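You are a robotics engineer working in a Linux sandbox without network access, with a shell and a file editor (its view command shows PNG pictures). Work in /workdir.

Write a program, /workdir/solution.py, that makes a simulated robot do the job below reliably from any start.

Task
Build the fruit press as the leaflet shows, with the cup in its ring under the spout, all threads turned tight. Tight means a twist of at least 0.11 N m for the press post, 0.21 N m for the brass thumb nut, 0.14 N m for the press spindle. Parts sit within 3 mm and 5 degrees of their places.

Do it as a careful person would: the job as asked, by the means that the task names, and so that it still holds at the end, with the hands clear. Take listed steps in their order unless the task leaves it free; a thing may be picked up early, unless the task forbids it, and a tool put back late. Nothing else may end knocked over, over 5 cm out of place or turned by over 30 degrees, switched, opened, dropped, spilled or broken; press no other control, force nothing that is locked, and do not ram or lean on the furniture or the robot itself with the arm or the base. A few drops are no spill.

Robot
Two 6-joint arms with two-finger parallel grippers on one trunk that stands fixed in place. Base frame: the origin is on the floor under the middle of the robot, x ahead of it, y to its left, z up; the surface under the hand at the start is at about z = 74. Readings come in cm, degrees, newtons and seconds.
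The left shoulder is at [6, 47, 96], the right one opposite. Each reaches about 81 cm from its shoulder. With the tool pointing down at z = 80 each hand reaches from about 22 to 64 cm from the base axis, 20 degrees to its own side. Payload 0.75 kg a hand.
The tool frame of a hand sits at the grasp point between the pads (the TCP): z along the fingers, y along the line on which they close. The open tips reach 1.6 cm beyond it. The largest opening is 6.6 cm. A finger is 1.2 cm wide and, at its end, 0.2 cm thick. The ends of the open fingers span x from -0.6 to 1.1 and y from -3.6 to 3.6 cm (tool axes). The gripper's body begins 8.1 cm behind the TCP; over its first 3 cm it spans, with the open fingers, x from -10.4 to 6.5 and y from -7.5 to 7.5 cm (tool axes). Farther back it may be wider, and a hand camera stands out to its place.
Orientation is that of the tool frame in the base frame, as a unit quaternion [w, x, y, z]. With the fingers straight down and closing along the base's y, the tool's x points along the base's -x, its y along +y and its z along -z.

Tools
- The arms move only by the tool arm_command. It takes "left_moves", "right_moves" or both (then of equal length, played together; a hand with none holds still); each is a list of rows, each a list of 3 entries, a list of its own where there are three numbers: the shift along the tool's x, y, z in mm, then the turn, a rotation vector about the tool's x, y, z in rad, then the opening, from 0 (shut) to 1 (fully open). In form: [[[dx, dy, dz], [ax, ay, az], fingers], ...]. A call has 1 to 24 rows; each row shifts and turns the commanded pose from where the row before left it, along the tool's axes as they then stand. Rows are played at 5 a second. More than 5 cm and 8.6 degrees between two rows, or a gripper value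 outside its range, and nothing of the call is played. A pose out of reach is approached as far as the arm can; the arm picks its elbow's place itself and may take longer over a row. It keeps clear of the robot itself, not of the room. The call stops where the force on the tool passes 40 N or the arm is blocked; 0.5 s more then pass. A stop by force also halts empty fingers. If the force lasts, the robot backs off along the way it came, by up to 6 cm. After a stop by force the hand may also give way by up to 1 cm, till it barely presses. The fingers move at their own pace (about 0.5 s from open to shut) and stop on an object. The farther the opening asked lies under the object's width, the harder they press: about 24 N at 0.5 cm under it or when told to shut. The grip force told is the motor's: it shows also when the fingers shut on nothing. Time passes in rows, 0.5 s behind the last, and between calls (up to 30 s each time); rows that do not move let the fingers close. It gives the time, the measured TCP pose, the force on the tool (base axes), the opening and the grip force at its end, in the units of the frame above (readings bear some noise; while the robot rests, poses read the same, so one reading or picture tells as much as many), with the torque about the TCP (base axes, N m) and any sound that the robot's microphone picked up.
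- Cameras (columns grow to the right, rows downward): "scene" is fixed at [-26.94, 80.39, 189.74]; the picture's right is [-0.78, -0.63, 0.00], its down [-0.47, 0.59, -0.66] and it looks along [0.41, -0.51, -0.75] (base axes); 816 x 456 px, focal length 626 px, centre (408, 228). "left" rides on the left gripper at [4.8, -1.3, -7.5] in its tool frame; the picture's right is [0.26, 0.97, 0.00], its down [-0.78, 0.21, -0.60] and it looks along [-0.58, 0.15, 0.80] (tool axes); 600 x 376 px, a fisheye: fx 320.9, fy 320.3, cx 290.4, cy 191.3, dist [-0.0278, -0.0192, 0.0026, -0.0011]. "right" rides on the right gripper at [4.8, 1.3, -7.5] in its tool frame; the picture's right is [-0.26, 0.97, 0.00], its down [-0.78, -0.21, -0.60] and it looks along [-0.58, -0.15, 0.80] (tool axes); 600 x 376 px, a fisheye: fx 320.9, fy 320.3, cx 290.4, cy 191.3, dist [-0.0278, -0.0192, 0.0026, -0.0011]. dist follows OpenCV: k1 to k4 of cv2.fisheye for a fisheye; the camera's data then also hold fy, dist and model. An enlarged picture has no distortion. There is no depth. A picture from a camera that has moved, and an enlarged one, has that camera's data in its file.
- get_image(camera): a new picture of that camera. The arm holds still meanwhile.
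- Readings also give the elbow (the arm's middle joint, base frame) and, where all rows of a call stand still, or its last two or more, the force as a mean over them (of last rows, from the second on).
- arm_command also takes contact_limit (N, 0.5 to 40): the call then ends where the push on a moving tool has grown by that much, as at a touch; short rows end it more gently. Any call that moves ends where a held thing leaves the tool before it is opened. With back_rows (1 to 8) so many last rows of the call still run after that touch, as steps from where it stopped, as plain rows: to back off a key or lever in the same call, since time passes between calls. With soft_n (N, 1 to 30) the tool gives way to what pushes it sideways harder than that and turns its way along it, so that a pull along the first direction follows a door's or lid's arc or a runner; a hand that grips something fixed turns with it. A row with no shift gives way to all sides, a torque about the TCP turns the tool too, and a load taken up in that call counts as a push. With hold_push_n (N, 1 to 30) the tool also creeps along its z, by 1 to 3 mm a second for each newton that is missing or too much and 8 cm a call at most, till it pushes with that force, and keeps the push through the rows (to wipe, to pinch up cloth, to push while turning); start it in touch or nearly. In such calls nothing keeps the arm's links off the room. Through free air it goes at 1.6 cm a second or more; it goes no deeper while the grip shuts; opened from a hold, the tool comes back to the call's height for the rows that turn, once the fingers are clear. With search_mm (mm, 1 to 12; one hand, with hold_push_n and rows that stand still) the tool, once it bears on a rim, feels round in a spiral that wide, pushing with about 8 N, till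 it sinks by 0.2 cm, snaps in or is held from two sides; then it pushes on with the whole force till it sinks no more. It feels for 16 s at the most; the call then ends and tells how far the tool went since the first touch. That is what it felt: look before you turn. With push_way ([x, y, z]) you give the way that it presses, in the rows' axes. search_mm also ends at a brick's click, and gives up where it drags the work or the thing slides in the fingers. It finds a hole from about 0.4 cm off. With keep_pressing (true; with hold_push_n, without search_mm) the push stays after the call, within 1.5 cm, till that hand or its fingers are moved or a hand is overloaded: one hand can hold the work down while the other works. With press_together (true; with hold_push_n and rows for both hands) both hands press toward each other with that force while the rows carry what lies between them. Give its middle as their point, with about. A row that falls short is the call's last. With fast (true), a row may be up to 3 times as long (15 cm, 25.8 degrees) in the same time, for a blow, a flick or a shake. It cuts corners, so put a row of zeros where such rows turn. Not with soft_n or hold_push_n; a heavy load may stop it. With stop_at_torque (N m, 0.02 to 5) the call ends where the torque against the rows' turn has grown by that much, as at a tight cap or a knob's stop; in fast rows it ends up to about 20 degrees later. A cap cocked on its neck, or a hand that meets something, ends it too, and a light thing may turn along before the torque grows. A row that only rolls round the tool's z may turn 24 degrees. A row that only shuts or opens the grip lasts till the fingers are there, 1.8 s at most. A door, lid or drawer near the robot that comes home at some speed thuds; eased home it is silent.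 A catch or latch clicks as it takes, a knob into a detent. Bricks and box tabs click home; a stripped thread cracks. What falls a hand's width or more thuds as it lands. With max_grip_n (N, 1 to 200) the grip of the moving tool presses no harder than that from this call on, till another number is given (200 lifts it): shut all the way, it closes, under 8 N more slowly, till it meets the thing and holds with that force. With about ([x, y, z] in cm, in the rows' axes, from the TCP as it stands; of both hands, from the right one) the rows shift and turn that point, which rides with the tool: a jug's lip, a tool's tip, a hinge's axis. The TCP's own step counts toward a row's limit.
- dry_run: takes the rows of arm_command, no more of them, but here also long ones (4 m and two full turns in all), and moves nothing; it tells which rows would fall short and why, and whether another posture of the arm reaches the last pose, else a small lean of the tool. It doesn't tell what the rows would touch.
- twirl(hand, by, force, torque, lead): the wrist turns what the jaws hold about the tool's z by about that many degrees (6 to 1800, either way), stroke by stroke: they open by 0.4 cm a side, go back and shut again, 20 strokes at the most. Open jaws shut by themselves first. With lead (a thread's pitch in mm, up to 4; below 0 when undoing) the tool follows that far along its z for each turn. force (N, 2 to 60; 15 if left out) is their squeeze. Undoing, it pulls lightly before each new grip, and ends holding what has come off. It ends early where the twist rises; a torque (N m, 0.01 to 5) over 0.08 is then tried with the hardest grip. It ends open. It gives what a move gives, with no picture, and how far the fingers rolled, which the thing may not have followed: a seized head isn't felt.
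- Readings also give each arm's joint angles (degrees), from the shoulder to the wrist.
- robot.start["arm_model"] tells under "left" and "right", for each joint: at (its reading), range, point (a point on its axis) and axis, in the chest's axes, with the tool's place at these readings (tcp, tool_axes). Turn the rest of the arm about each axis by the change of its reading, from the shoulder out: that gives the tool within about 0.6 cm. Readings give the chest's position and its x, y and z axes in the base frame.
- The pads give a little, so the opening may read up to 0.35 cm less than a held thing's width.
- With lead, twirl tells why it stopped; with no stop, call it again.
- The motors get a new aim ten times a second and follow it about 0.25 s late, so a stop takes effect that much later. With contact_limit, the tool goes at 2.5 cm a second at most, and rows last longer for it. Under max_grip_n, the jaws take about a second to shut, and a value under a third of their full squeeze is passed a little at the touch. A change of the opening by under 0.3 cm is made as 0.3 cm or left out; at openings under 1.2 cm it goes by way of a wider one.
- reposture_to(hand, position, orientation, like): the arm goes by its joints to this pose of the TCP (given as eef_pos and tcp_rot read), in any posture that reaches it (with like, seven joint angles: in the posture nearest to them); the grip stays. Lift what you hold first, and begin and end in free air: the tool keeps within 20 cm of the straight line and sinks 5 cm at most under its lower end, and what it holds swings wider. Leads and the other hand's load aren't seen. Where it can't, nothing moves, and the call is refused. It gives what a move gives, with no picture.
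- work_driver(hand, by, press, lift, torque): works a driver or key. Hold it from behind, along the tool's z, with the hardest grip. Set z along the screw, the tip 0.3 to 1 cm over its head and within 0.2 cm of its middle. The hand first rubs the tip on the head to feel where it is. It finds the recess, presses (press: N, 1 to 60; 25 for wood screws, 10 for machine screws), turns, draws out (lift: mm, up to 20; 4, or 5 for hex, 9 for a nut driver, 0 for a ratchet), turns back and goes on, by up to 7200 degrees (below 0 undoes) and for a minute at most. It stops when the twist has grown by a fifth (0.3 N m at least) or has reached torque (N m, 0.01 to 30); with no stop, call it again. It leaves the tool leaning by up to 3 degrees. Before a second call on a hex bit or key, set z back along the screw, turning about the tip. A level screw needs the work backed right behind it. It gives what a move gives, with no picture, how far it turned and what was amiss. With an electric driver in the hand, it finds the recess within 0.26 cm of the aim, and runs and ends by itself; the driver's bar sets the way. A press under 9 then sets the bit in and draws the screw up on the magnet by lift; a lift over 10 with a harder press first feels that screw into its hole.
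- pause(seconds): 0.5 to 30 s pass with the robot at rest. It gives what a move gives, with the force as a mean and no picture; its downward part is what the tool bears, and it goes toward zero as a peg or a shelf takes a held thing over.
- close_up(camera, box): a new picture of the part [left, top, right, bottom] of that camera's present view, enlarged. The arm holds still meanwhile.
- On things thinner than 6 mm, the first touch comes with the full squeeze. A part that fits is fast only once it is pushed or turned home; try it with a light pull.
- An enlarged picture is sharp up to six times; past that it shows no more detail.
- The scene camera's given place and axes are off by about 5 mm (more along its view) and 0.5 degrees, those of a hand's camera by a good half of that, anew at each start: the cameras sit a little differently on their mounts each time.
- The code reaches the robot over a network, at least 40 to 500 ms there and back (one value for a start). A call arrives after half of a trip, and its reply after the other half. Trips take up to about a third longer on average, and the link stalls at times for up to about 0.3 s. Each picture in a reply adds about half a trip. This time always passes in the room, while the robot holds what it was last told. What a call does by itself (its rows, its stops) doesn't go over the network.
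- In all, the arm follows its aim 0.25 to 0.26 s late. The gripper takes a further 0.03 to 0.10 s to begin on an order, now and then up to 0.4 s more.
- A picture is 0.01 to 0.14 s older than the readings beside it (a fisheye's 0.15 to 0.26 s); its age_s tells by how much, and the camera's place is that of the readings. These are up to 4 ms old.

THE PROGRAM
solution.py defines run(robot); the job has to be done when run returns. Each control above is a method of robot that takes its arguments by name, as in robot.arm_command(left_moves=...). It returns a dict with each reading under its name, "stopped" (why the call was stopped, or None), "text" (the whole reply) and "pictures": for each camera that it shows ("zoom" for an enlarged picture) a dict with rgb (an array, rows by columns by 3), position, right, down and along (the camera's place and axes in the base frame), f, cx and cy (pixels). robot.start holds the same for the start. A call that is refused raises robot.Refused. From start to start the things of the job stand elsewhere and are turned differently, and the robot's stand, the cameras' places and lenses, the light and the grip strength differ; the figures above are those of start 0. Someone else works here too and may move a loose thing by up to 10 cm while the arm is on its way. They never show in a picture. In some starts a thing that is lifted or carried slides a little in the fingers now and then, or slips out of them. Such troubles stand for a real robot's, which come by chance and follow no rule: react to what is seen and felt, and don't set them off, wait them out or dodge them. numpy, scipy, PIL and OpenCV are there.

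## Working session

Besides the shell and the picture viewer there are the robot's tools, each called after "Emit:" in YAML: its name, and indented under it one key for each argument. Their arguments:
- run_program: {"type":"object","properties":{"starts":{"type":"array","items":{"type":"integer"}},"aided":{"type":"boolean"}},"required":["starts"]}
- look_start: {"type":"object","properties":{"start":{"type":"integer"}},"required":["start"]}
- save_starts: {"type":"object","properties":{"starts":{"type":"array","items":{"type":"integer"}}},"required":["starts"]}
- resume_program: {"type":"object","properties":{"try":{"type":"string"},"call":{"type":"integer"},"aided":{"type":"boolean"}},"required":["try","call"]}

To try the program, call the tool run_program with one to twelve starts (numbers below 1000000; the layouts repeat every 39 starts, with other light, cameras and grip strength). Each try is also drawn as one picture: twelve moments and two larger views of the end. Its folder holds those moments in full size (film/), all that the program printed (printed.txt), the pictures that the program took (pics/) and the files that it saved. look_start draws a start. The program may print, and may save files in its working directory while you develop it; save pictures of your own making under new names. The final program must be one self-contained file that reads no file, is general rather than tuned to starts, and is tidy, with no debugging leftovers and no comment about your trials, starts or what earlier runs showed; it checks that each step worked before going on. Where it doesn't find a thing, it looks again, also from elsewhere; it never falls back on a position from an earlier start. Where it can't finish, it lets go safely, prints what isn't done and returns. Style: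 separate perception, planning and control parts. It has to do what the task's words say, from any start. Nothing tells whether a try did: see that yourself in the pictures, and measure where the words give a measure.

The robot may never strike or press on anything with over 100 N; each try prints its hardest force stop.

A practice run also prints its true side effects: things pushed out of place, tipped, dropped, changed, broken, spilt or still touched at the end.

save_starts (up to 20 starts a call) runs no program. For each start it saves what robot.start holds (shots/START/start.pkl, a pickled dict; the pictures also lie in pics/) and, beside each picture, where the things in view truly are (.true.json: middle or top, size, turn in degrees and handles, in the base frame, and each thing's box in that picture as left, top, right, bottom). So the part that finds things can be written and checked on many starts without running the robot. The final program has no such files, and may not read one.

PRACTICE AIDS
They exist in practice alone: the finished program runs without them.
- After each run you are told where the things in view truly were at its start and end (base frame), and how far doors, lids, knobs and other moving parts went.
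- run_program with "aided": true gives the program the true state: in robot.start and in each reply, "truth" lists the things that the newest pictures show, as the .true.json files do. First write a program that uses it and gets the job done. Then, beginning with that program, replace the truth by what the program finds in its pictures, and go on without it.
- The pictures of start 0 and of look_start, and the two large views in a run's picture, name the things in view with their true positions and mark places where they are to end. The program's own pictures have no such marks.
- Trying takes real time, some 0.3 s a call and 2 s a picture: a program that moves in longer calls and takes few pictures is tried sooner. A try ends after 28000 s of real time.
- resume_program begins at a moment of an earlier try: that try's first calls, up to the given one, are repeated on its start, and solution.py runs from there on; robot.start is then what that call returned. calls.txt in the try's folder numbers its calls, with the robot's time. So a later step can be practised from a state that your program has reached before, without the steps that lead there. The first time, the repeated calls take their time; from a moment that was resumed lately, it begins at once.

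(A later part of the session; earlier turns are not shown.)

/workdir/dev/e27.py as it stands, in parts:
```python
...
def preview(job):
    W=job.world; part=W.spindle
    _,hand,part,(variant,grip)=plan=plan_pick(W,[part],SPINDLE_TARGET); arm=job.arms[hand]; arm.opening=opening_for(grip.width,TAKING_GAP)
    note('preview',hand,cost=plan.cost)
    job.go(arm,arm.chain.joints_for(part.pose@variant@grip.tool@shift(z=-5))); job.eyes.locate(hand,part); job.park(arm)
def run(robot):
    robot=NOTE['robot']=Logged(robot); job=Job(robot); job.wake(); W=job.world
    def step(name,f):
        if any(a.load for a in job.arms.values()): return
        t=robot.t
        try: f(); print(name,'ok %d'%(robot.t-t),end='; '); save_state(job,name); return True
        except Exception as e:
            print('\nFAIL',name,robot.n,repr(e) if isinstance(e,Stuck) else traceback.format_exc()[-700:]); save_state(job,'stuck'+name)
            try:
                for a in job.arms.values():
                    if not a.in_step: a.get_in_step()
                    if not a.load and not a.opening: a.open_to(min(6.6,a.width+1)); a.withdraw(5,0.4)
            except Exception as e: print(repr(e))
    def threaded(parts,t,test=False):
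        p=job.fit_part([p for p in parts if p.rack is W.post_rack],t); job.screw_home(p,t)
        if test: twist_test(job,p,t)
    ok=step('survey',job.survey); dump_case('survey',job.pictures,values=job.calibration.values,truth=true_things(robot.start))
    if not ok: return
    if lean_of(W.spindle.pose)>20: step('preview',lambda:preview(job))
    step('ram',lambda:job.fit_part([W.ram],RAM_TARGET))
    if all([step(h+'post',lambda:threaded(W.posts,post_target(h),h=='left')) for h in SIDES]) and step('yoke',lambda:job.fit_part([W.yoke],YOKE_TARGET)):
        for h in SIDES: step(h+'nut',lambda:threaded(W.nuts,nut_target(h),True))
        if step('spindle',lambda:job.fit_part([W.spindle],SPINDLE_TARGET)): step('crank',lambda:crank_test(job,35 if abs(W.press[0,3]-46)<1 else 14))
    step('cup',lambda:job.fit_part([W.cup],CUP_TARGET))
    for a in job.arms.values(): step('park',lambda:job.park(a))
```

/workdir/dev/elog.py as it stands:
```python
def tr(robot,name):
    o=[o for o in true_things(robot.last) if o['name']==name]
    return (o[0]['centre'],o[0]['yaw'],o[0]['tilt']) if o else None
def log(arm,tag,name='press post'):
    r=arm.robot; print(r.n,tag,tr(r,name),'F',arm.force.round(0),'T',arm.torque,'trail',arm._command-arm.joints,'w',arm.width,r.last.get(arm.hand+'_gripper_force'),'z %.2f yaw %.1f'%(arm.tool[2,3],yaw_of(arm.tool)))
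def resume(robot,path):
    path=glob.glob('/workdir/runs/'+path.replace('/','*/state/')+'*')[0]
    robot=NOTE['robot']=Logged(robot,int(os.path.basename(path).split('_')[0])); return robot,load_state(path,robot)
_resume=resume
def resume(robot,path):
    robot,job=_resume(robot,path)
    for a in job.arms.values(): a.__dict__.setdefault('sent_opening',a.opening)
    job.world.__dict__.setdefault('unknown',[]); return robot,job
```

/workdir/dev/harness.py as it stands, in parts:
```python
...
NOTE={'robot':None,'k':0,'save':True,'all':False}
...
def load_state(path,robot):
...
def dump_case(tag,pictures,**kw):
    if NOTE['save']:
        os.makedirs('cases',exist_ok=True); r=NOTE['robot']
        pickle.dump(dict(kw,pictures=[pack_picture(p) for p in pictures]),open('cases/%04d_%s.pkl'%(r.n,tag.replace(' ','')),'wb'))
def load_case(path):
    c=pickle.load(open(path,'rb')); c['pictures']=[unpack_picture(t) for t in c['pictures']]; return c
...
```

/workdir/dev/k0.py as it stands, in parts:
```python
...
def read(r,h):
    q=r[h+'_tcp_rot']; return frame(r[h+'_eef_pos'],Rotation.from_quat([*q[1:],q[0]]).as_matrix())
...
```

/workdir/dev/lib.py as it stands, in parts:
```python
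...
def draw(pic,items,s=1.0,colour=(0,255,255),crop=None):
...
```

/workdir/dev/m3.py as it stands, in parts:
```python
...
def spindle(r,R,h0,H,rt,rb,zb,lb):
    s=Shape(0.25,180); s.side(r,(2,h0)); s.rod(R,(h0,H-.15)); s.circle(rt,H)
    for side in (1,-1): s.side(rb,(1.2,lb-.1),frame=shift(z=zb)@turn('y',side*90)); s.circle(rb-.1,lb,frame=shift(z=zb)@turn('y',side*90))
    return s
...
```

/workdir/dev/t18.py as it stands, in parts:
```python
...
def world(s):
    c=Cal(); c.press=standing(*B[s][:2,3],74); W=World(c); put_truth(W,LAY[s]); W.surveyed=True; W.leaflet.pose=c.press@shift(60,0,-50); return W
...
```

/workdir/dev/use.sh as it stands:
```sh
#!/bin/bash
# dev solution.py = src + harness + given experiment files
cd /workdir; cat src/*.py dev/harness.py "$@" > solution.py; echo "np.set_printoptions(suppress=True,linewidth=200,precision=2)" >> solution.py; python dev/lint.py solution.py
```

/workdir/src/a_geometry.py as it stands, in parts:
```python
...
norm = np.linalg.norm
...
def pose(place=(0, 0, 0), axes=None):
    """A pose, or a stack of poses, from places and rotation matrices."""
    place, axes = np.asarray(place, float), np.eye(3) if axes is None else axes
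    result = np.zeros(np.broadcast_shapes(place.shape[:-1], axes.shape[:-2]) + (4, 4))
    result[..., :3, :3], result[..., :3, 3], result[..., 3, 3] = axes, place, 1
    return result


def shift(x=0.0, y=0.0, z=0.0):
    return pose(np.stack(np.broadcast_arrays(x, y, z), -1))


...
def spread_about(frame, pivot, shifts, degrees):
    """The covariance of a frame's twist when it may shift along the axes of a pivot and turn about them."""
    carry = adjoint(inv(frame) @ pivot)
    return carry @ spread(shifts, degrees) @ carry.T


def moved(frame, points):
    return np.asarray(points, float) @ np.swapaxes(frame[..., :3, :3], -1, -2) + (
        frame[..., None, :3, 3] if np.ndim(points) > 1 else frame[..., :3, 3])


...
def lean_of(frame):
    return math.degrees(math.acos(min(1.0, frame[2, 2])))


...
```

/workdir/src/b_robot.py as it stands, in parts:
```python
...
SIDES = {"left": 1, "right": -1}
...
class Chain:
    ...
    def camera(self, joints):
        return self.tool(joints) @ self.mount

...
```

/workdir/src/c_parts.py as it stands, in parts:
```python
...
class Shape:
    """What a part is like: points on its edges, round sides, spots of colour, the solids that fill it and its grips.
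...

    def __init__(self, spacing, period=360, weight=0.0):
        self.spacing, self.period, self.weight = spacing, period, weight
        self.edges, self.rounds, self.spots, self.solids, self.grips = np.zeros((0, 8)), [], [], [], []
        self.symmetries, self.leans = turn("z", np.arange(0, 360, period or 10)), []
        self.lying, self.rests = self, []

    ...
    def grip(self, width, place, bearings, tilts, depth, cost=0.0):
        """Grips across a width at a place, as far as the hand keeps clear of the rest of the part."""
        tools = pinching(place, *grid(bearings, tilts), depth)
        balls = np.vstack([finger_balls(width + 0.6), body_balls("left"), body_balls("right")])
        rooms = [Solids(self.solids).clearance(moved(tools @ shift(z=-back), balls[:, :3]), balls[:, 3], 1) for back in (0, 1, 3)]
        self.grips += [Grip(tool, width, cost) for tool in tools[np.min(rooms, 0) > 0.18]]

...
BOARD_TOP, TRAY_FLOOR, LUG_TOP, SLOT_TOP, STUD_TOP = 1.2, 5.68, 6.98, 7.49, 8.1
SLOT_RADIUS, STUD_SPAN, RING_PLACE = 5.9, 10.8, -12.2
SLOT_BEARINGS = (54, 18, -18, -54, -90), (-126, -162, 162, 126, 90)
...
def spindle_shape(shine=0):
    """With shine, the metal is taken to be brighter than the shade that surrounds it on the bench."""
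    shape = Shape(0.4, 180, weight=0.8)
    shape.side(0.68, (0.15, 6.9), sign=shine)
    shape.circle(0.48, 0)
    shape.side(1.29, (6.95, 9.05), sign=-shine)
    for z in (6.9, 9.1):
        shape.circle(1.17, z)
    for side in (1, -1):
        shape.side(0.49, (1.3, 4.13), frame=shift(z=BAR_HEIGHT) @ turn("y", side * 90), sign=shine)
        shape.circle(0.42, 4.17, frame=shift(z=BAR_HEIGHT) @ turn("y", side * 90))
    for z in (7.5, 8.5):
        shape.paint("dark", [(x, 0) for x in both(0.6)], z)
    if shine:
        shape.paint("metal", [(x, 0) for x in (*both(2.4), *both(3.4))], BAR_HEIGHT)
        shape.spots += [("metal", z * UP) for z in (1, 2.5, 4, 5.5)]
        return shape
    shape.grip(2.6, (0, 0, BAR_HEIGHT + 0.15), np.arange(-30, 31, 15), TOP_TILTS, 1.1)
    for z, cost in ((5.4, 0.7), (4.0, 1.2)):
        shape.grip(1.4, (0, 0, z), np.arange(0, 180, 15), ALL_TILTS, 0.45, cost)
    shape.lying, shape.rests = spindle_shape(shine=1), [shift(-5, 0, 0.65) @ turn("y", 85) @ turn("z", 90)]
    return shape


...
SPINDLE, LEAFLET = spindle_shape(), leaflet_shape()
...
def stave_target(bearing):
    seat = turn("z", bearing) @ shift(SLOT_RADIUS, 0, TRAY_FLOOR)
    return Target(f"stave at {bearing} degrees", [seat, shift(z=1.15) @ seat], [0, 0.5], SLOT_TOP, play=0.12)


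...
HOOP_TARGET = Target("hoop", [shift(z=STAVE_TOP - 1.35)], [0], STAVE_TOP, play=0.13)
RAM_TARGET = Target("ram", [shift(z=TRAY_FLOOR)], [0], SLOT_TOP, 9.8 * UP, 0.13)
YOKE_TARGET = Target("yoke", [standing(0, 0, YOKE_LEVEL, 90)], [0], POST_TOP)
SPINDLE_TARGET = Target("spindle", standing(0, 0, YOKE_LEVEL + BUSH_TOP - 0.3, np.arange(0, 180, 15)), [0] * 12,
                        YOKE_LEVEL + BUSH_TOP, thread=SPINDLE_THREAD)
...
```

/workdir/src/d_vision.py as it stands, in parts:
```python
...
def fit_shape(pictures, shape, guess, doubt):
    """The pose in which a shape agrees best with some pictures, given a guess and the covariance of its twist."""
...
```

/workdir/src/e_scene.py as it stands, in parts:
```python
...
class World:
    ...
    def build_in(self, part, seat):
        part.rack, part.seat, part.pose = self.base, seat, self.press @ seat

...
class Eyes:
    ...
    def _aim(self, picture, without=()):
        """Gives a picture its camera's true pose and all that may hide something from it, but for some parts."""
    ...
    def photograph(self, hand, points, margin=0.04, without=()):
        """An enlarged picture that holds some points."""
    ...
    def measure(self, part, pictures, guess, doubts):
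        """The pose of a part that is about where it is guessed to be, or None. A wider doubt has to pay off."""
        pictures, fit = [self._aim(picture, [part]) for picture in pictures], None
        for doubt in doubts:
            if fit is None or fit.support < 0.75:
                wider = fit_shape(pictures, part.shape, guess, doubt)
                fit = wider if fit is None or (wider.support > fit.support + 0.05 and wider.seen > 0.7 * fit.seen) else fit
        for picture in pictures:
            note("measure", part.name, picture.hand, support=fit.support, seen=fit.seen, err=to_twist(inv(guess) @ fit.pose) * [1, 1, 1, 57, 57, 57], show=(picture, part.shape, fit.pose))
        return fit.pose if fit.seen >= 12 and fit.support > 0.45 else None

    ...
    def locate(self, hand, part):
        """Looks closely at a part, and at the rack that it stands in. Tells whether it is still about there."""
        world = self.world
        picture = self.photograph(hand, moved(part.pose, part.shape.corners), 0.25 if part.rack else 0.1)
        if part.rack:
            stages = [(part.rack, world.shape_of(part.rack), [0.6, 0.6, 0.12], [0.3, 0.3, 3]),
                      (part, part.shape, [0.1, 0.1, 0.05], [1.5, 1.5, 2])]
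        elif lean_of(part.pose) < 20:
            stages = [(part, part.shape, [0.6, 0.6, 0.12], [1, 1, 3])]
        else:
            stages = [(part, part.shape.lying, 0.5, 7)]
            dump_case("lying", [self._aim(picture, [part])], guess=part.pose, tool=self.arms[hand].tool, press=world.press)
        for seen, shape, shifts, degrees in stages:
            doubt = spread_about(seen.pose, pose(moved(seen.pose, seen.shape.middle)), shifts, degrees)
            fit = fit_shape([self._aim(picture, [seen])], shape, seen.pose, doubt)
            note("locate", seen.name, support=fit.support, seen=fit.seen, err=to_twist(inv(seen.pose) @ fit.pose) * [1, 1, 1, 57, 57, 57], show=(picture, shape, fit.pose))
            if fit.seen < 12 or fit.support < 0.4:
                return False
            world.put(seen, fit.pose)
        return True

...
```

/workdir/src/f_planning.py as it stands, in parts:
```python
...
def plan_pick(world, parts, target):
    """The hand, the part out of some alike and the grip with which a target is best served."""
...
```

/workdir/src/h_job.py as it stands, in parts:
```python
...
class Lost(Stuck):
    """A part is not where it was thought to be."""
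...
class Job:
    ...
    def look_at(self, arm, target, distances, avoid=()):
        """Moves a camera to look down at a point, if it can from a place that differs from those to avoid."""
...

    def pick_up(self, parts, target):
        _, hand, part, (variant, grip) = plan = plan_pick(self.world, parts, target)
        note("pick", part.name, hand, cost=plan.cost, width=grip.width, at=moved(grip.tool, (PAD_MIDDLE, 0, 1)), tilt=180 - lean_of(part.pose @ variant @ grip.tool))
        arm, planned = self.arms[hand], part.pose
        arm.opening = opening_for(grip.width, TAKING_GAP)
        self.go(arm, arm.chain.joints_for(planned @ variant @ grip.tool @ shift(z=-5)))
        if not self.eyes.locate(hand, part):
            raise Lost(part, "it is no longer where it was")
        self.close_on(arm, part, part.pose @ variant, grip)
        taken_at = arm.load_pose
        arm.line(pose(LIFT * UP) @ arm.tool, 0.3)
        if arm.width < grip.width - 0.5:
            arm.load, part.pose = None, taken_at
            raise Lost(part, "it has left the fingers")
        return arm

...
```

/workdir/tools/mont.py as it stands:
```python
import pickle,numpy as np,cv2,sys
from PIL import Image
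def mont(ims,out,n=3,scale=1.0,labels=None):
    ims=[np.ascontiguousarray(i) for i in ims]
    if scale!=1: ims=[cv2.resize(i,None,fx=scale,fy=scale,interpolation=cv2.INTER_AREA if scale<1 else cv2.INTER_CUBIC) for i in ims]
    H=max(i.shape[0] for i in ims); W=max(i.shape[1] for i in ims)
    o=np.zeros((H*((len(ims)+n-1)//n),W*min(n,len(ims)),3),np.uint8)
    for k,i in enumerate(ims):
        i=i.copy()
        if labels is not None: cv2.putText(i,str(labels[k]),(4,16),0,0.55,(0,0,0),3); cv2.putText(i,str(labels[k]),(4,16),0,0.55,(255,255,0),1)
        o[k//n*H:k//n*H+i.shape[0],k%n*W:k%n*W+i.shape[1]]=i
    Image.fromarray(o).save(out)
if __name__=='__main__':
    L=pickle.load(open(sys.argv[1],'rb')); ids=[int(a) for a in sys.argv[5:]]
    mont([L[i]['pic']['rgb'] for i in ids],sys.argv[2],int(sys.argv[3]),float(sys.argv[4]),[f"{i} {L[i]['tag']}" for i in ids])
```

```bash
cd /workdir; export OMP_NUM_THREADS=1 OPENBLAS_NUM_THREADS=1; cat > dev/t55.py <<'E'
exec(open('/workdir/dev/lib.py').read())
NOTE['save']=False; ims=[]
K=[(0,0,0),(0,0,8),(4,0,8),(-4,0,8)]
for folder in sorted(glob.glob('/workdir/runs/035_*')):
    g=glob.glob(folder+'/cases/*close*')
    if not g: continue
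    c=load_case(g[0]); G=c['guess']; print(folder[-7:],'guess',moved(G,(0,0,5.4))[:2],(moved(G,K)[:,2]-74),[p.hand[0] for p in c['pictures']],[ (p.camera[:3,3]-moved(G,(0,0,6))).round(0) for p in c['pictures']])
    P=c['pictures']
    for ps in ([P[0],P[1]],[P[1],P[2]],[P[0],P[2]],P[:3]):
        out=[]
        for shape in (SPINDLE.lying,SPINDLE):
            t=time.time(); f=fit_shape(ps,shape,G,spread_about(G,pose(moved(G,(0,0,6))),0.7,7)); f=fit_shape(ps,shape,f.pose,spread_about(G,pose(moved(G,(0,0,6))),0.3,4))
            out.append('s%.2f %s %s'%(f.support,moved(f.pose,(0,0,5.4))[:2],moved(f.pose,K)[:,2]-74))
        print('   ',' || '.join(out))
    for p in P[:3]: ims.append(cv2.resize(draw(p,[(shape,f.pose)],1),(320,320),interpolation=cv2.INTER_AREA))
while len(ims)%6: ims.append(ims[0]*0)
cv2.imwrite('/tmp/m.png',np.vstack([np.hstack(ims[i:i+6]) for i in range(0,len(ims),6)])[...,::-1])
E
python dev/t55.py
```

```text
_start0 guess [55.3  -1.06] [0.96 0.63 0.84 0.42] ['r', 'r', 'r', 'l'] [array([-4., -1., 25.]), array([  1., -10.,  14.]), array([-12.,   2.,  13.]), array([-8.,  9., 21.])]
    s0.37 [54.72 -0.96] [2.17 1.42 1.18 1.66] || s0.44 [54.73 -0.94] [1.69 1.68 1.66 1.7 ]
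    s0.39 [54.73 -0.97] [1.83 1.45 1.5  1.4 ] || s0.49 [54.74 -0.95] [2.11 1.46 1.48 1.43]
    s0.40 [54.83 -0.97] [1.74 1.37 1.42 1.31] || s0.47 [54.83 -0.94] [1.2  1.36 1.39 1.34]
    s0.34 [54.76 -0.94] [2.07 1.44 1.47 1.41] || s0.41 [54.72 -0.95] [2.14 1.43 1.83 1.04]
_start1 guess [26.78 -9.02] [-0.26  0.65  0.88  0.41] ['r', 'r', 'r', 'l'] [array([-4.,  1., 24.]), array([-6., -7., 15.]), array([  5., -10.,  16.]), array([-5.,  4., 24.])]
    s0.48 [26.75 -9.04] [0.2  1.33 2.22 0.43] || s0.54 [26.76 -9.04] [0.21 1.33 2.27 0.39]
    s0.46 [26.81 -8.98] [0.05 1.24 2.04 0.43] || s0.56 [26.8  -8.99] [0.11 1.25 2.05 0.45]
    s0.46 [26.77 -9.03] [0.19 1.26 2.15 0.37] || s0.55 [26.77 -9.03] [0.22 1.27 2.15 0.39]
    s0.44 [26.8 -9. ] [0.07 1.26 2.12 0.39] || s0.52 [26.77 -9.02] [0.2  1.27 2.15 0.39]
start14 guess [ 57.78 -14.63] [-0.23  0.65 -0.04  1.34] ['r', 'r', 'r', 'l'] [array([-6., -1., 23.]), array([  5., -11.,  17.]), array([-8., -8., 14.]), array([-11.,   8.,  20.])]
    s0.44 [ 57.58 -14.84] [0.52 1.34 0.57 2.1 ] || s0.58 [ 57.6  -14.81] [0.64 1.35 0.56 2.14]
    s0.41 [ 57.56 -14.9 ] [0.56 1.3  0.44 2.16] || s0.48 [ 57.6  -14.88] [0.33 1.32 0.56 2.07]
    s0.40 [ 57.97 -14.64] [-1.51  0.21 -0.59  1.01] || s0.61 [ 57.68 -14.79] [0.17 1.22 0.49 1.95]
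    s0.39 [ 57.57 -14.88] [0.59 1.32 0.53 2.12] || s0.54 [ 57.63 -14.8 ] [0.31 1.33 0.55 2.11]
_start2 guess [ 54.83 -38.81] [0.27 0.86 0.04 1.67] ['r', 'r', 'r'] [array([ 0.,  2., 24.]), array([  1., -10.,  14.]), array([-7.,  2., 15.])]
    s0.37 [ 54.58 -38.65] [-0.21  1.25  0.44  2.05] || s0.44 [ 54.6  -38.73] [0.14 1.26 0.47 2.05]
    s0.38 [ 54.52 -38.69] [-0.23  1.14  0.4   1.87] || s0.49 [ 54.57 -38.77] [0.54 1.24 0.38 2.1 ]
    s0.34 [ 54.62 -38.8 ] [0.25 1.05 0.33 1.78] || s0.45 [ 54.62 -38.81] [0.52 1.24 0.16 2.31]
    s0.32 [ 54.6  -38.83] [0.49 1.25 0.37 2.13] || s0.43 [ 54.63 -38.8 ] [0.51 1.23 0.18 2.27]
start25 guess [27.34 10.33] [1.51 1.1  0.38 1.81] ['l', 'l', 'l', 'r'] [array([-3., -1., 24.]), array([ 9.,  5., 17.]), array([-8.,  3., 15.]), array([-5., -5., 23.])]
    s0.37 [27.34 10.36] [0.65 1.29 0.6  1.97] || s0.55 [27.39 10.36] [0.57 1.34 0.58 2.11]
    s0.39 [27.36 10.36] [0.66 1.31 0.59 2.03] || s0.51 [27.37 10.37] [0.46 1.33 0.63 2.03]
    s0.42 [27.4  10.39] [0.38 1.22 0.32 2.12] || s0.50 [27.4  10.38] [0.49 1.32 0.57 2.08]
    s0.38 [27.36 10.36] [0.65 1.31 0.59 2.03] || s0.51 [27.39 10.37] [0.57 1.34 0.58 2.11]
start29 guess [25.07  4.29] [-0.58  0.55  1.42 -0.33] ['l', 'l', 'l', 'r'] [array([-4., -1., 24.]), array([ 6.,  3., 15.]), array([-9., -2., 15.]), array([-4.,  1., 24.])]
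    s0.45 [24.97  3.77] [-0.23  1.22  2.16  0.28] || s0.57 [24.97  3.76] [-0.15  1.22  2.09  0.36]
    s0.50 [25.21  3.84] [-0.7   1.28  2.07  0.49] || s0.64 [25.07  3.82] [-0.11  1.45  2.23  0.67]
    s0.41 [25.14  3.84] [-1.09  1.43  2.35  0.52] || s0.54 [25.01  3.79] [-0.46  1.54  2.33  0.75]
    s0.40 [25.05  3.81] [-0.92  1.52  2.42  0.63] || s0.54 [25.07  3.82] [-0.13  1.45  2.22  0.67]
start34 guess [ 47.03 -34.2 ] [0.2  0.76 0.66 0.86] ['r', 'r', 'r'] [array([-3., -1., 24.]), array([ -1., -10.,  13.]), array([-7.,  8., 14.])]
    s0.41 [ 46.81 -34.16] [1.03 1.44 0.55 2.33] || s0.48 [ 46.79 -33.97] [0.95 1.21 0.3  2.12]
    s0.41 [ 46.82 -34.09] [0.91 1.38 0.55 2.21] || s0.49 [ 46.83 -34.06] [0.69 1.34 0.57 2.12]
    s0.36 [ 46.95 -34.22] [0.18 1.1  0.28 1.92] || s0.47 [ 46.84 -34.15] [0.85 1.24 0.51 1.97]
    s0.36 [ 46.83 -34.13] [0.85 1.39 0.52 2.27] || s0.45 [ 46.79 -33.98] [0.93 1.22 0.32 2.12]
_start4 guess [ 48.52 -13.12] [ 0.99  0.49 -0.34  1.32] ['r', 'r', 'r', 'l'] [array([-1.,  3., 24.]), array([ 6., -7., 14.]), array([-8., -0., 15.]), array([-5.,  6., 23.])]
    s0.31 [ 47.74 -12.8 ] [ 1.43  0.75 -0.18  1.68] || s0.48 [ 48.11 -13.21] [2.61 1.49 0.69 2.29]
    s0.41 [ 48.   -13.08] [2.2  1.37 0.66 2.08] || s0.56 [ 48.07 -13.19] [2.58 1.42 0.59 2.25]
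    s0.38 [ 48.18 -13.18] [1.67 1.12 0.21 2.03] || s0.47 [ 48.16 -13.19] [2.52 1.21 0.25 2.16]
    s0.32 [ 48.05 -13.13] [1.79 1.4  0.58 2.23] || s0.46 [ 48.08 -13.18] [2.58 1.43 0.6  2.25]
_start7 guess [23.77 -0.55] [1.23 1.24 1.15 1.32] ['r', 'r', 'r', 'l'] [array([-2.,  1., 24.]), array([ 8., -3., 15.]), array([-8., -6., 13.]), array([-2., -1., 24.])]
    s0.33 [23.76 -0.68] [1.19 1.72 1.69 1.76] || s0.46 [23.93 -0.65] [0.94 1.47 1.47 1.47]
    s0.38 [23.62 -0.53] [2.3  1.56 1.56 1.56] || s0.52 [23.8  -0.48] [2.59 1.37 1.29 1.44]
    s0.34 [23.77 -0.68] [1.62 1.84 1.23 2.44] || s0.45 [23.93 -0.65] [0.84 1.3  0.99 1.62]
    s0.28 [23.72 -0.41] [1.21 1.73 1.7  1.77] || s0.43 [23.88 -0.44] [2.23 1.47 1.48 1.45]
_start8 guess [ 50.61 -48.15] [0.06 0.68 1.31 0.04] ['r', 'r', 'r'] [array([-2.,  2., 24.]), array([ -2., -10.,  14.]), array([-8.,  4., 15.])]
    s0.36 [ 50.44 -48.11] [0.53 1.26 1.93 0.6 ] || s0.46 [ 50.46 -48.11] [0.54 1.33 2.14 0.52]
    s0.36 [ 50.43 -48.11] [0.53 1.27 1.97 0.58] || s0.42 [ 50.47 -48.07] [0.35 1.29 2.01 0.57]
    s0.34 [ 50.47 -48.13] [0.44 1.21 1.93 0.49] || s0.44 [ 50.47 -48.12] [0.45 1.24 1.96 0.53]
    s0.35 [ 50.44 -48.11] [0.54 1.26 1.95 0.57] || s0.43 [ 50.46 -48.11] [0.54 1.29 2.02 0.56]
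```

```bash
cd /workdir; export OMP_NUM_THREADS=1 OPENBLAS_NUM_THREADS=1; python - <<'E'
import re
def sub(path,a,b,n=1):
    s=open(path).read(); assert s.count(a)>=1,(path,a); open(path,'w').write(s.replace(a,b) if n==0 else s.replace(a,b,n))
sub('src/c_parts.py','''    def __init__(self, spacing, period=360, weight=0.0):
        self.spacing, self.period, self.weight = spacing, period, weight
''','''    def __init__(self, spacing, period=360, weight=0.0, least_support=0.45):
        self.spacing, self.period, self.weight, self.least_support = spacing, period, weight, least_support
''')
sub('src/c_parts.py','Shape(0.4, 180, weight=0.8)','Shape(0.4, 180, weight=0.8, least_support=0.37)')
sub('src/e_scene.py','fit.seen >= 12 and fit.support > 0.45 else None','fit.seen >= 12 and fit.support > part.shape.least_support else None')
sub('src/e_scene.py','''        elif lean_of(part.pose) < 20:
            stages = [(part, part.shape, [0.6, 0.6, 0.12], [1, 1, 3])]
        else:
            stages = [(part, part.shape.lying, 0.5, 7)]
            dump_case("lying", [self._aim(picture, [part])], guess=part.pose, tool=self.arms[hand].tool, press=world.press)
''','''        elif lean_of(part.pose) < 20:
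            stages = [(part, part.shape, [0.6, 0.6, 0.12], [1, 1, 3])]
        else:
            stages = [(part, part.shape, [0.4, 0.4, 0.08], [1, 1, 3])]
            dump_case("lying", [self._aim(picture, [part])], guess=part.pose, tool=self.arms[hand].tool, press=world.press)
''')
sub('src/e_scene.py','fit.seen < 12 or fit.support < 0.4:','fit.seen < 12 or fit.support < part.shape.least_support - 0.05:')
sub('src/h_job.py','''    def pick_up(self, parts, target):
''','''    def study(self, part):
        """Measures from two places close by how a part lies on its side, as it may lean on something."""
        middle, pictures = moved(part.pose, part.shape.middle), []
        arm = min(self.arms.values(), key=lambda arm: norm(arm.chain.stand[:3, 3] - middle))
        for _ in range(2):
            if self.look_at(arm, middle, (17, 20, 24), [picture.camera[:3, 3] for picture in pictures]):
                pictures.append(self.eyes.photograph(arm.hand, moved(part.pose, part.shape.corners), 0.1, [part]))
        for shifts, degrees in ((0.7, 7), (0.3, 4)):
            seen = self.eyes.measure(part, pictures, part.pose, [spread_about(part.pose, pose(middle), shifts, degrees)])
            if seen is None:
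                raise Lost(part, "it no longer lies where it did")
            part.pose = seen

    def pick_up(self, parts, target):
        if lean_of(parts[0].pose) > 20:
            self.study(parts[0])
''')
E
cat > dev/t56.py <<'E'
exec(open('/workdir/dev/t44.py').read().split("if __name__")[0])
K=[(0,0,0),(0,0,8),(4,0,8),(-4,0,8)]
for folder in sorted(glob.glob('/workdir/runs/035_*')):
    g=glob.glob(folder+'/cases/*close*')
    if not g: continue
    c=load_case(g[0]); G=c['guess']; job=load_state(glob.glob(folder+'/state/*survey*')[0],None); W=job.world
    for sh,dg in ((.7,7),(.3,4)): G=fit_shape(c['pictures'][1:3],SPINDLE,G,spread_about(G,pose(moved(G,SPINDLE.middle)),sh,dg)).pose
    W.spindle.pose=G; t1=time.process_time()
    for p,h in zip(W.posts,SIDES): W.build_in(p,shift(0,SIDES[h]*STUD_SPAN,LUG_TOP))
    for p,h in zip(W.nuts,SIDES): W.build_in(p,shift(0,SIDES[h]*STUD_SPAN,19.72))
    for p,b in zip(W.staves,sum(SLOT_BEARINGS,())): W.build_in(p,stave_target(b).seats[0])
    for p,T in ((W.hoop,HOOP_TARGET),(W.ram,RAM_TARGET),(W.yoke,YOKE_TARGET)): W.build_in(p,T.seats[0])
    try:
        pk=plan_pick(W,[W.spindle],SPINDLE_TARGET); g=pk.grip[1]; tool=W.spindle.pose@pk.grip[0]@g.tool
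        print(folder[-7:],'%.1fs'%(time.process_time()-t1),moved(W.spindle.pose,K)[:,2]-74,pk.hand,'cost %.1f'%pk.cost,g.width,moved(g.tool,(.3,0,1)),'in part %.0f'%(180-lean_of(g.tool)),'tilt %.0f'%(180-lean_of(tool)),'tip z',moved(tool,[(.3,g.width/2+.55,1.6),(.3,-g.width/2-.55,1.6)])[:,2]-74)
    except Stuck as e: print(folder[-7:],e,moved(W.spindle.pose,K))
E
python dev/t56.py
```

```text
_start0 3.1s [2.11 1.46 1.49 1.44] right cost 5.3 1.4 [ 0.07 -0.12  3.95] in part 110 tilt 33 tip z [2.04 0.78]
_start1 0.6s [0.11 1.25 2.05 0.45] right cost 2.9 1.4 [0.04 0.14 5.43] in part 80 tilt 4 tip z [0.5  0.36]
start14 0.4s [0.61 1.32 0.55 2.09] right cost 3.6 1.4 [ 0.04 -0.14  5.37] in part 100 tilt 16 tip z [0.74 0.57]
_start2 0.6s [0.54 1.24 0.38 2.1 ] right cost 2.6 1.4 [-0.04  0.14  5.43] in part 80 tilt 6 tip z [0.51 0.62]
start25 0.6s [0.58 1.34 0.6  2.08] left cost 2.5 1.4 [-0.04  0.14  5.45] in part 70 tilt 15 tip z [0.56 0.75]
start29 0.6s [-0.1   1.45  2.23  0.67] left cost 2.7 1.4 [0.04 0.14 5.45] in part 70 tilt 9 tip z [0.58 0.43]
start34 0.6s [0.69 1.34 0.57 2.12] right cost 2.4 1.4 [-0.04  0.14  5.45] in part 70 tilt 16 tip z [0.62 0.78]
_start4 0.7s [2.57 1.43 0.62 2.25] right cost 2.5 1.4 [0.04 0.14 5.45] in part 70 tilt 39 tip z [2.01 0.89]
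_start7 0.7s [2.1  1.46 1.53 1.4 ] left cost 2.6 1.4 [ 0.04 -0.14  5.4 ] in part 90 tilt 17 tip z [1.58 0.89]
_start8 0.6s [0.35 1.29 2.01 0.57] right cost 2.7 1.4 [-0.04 -0.14  5.43] in part 80 tilt 6 tip z [0.44 0.63]
```

```bash
cd /workdir; python - <<'E'
s=open('dev/e27.py').read()
s=s.replace("    if lean_of(W.spindle.pose)>20: step('preview',lambda:preview(job))\n","")
open('dev/e27.py','w').write(s)
E
dev/use.sh dev/elog.py dev/e27.py
```

```text
undefined crank_test in lambda 2348
```

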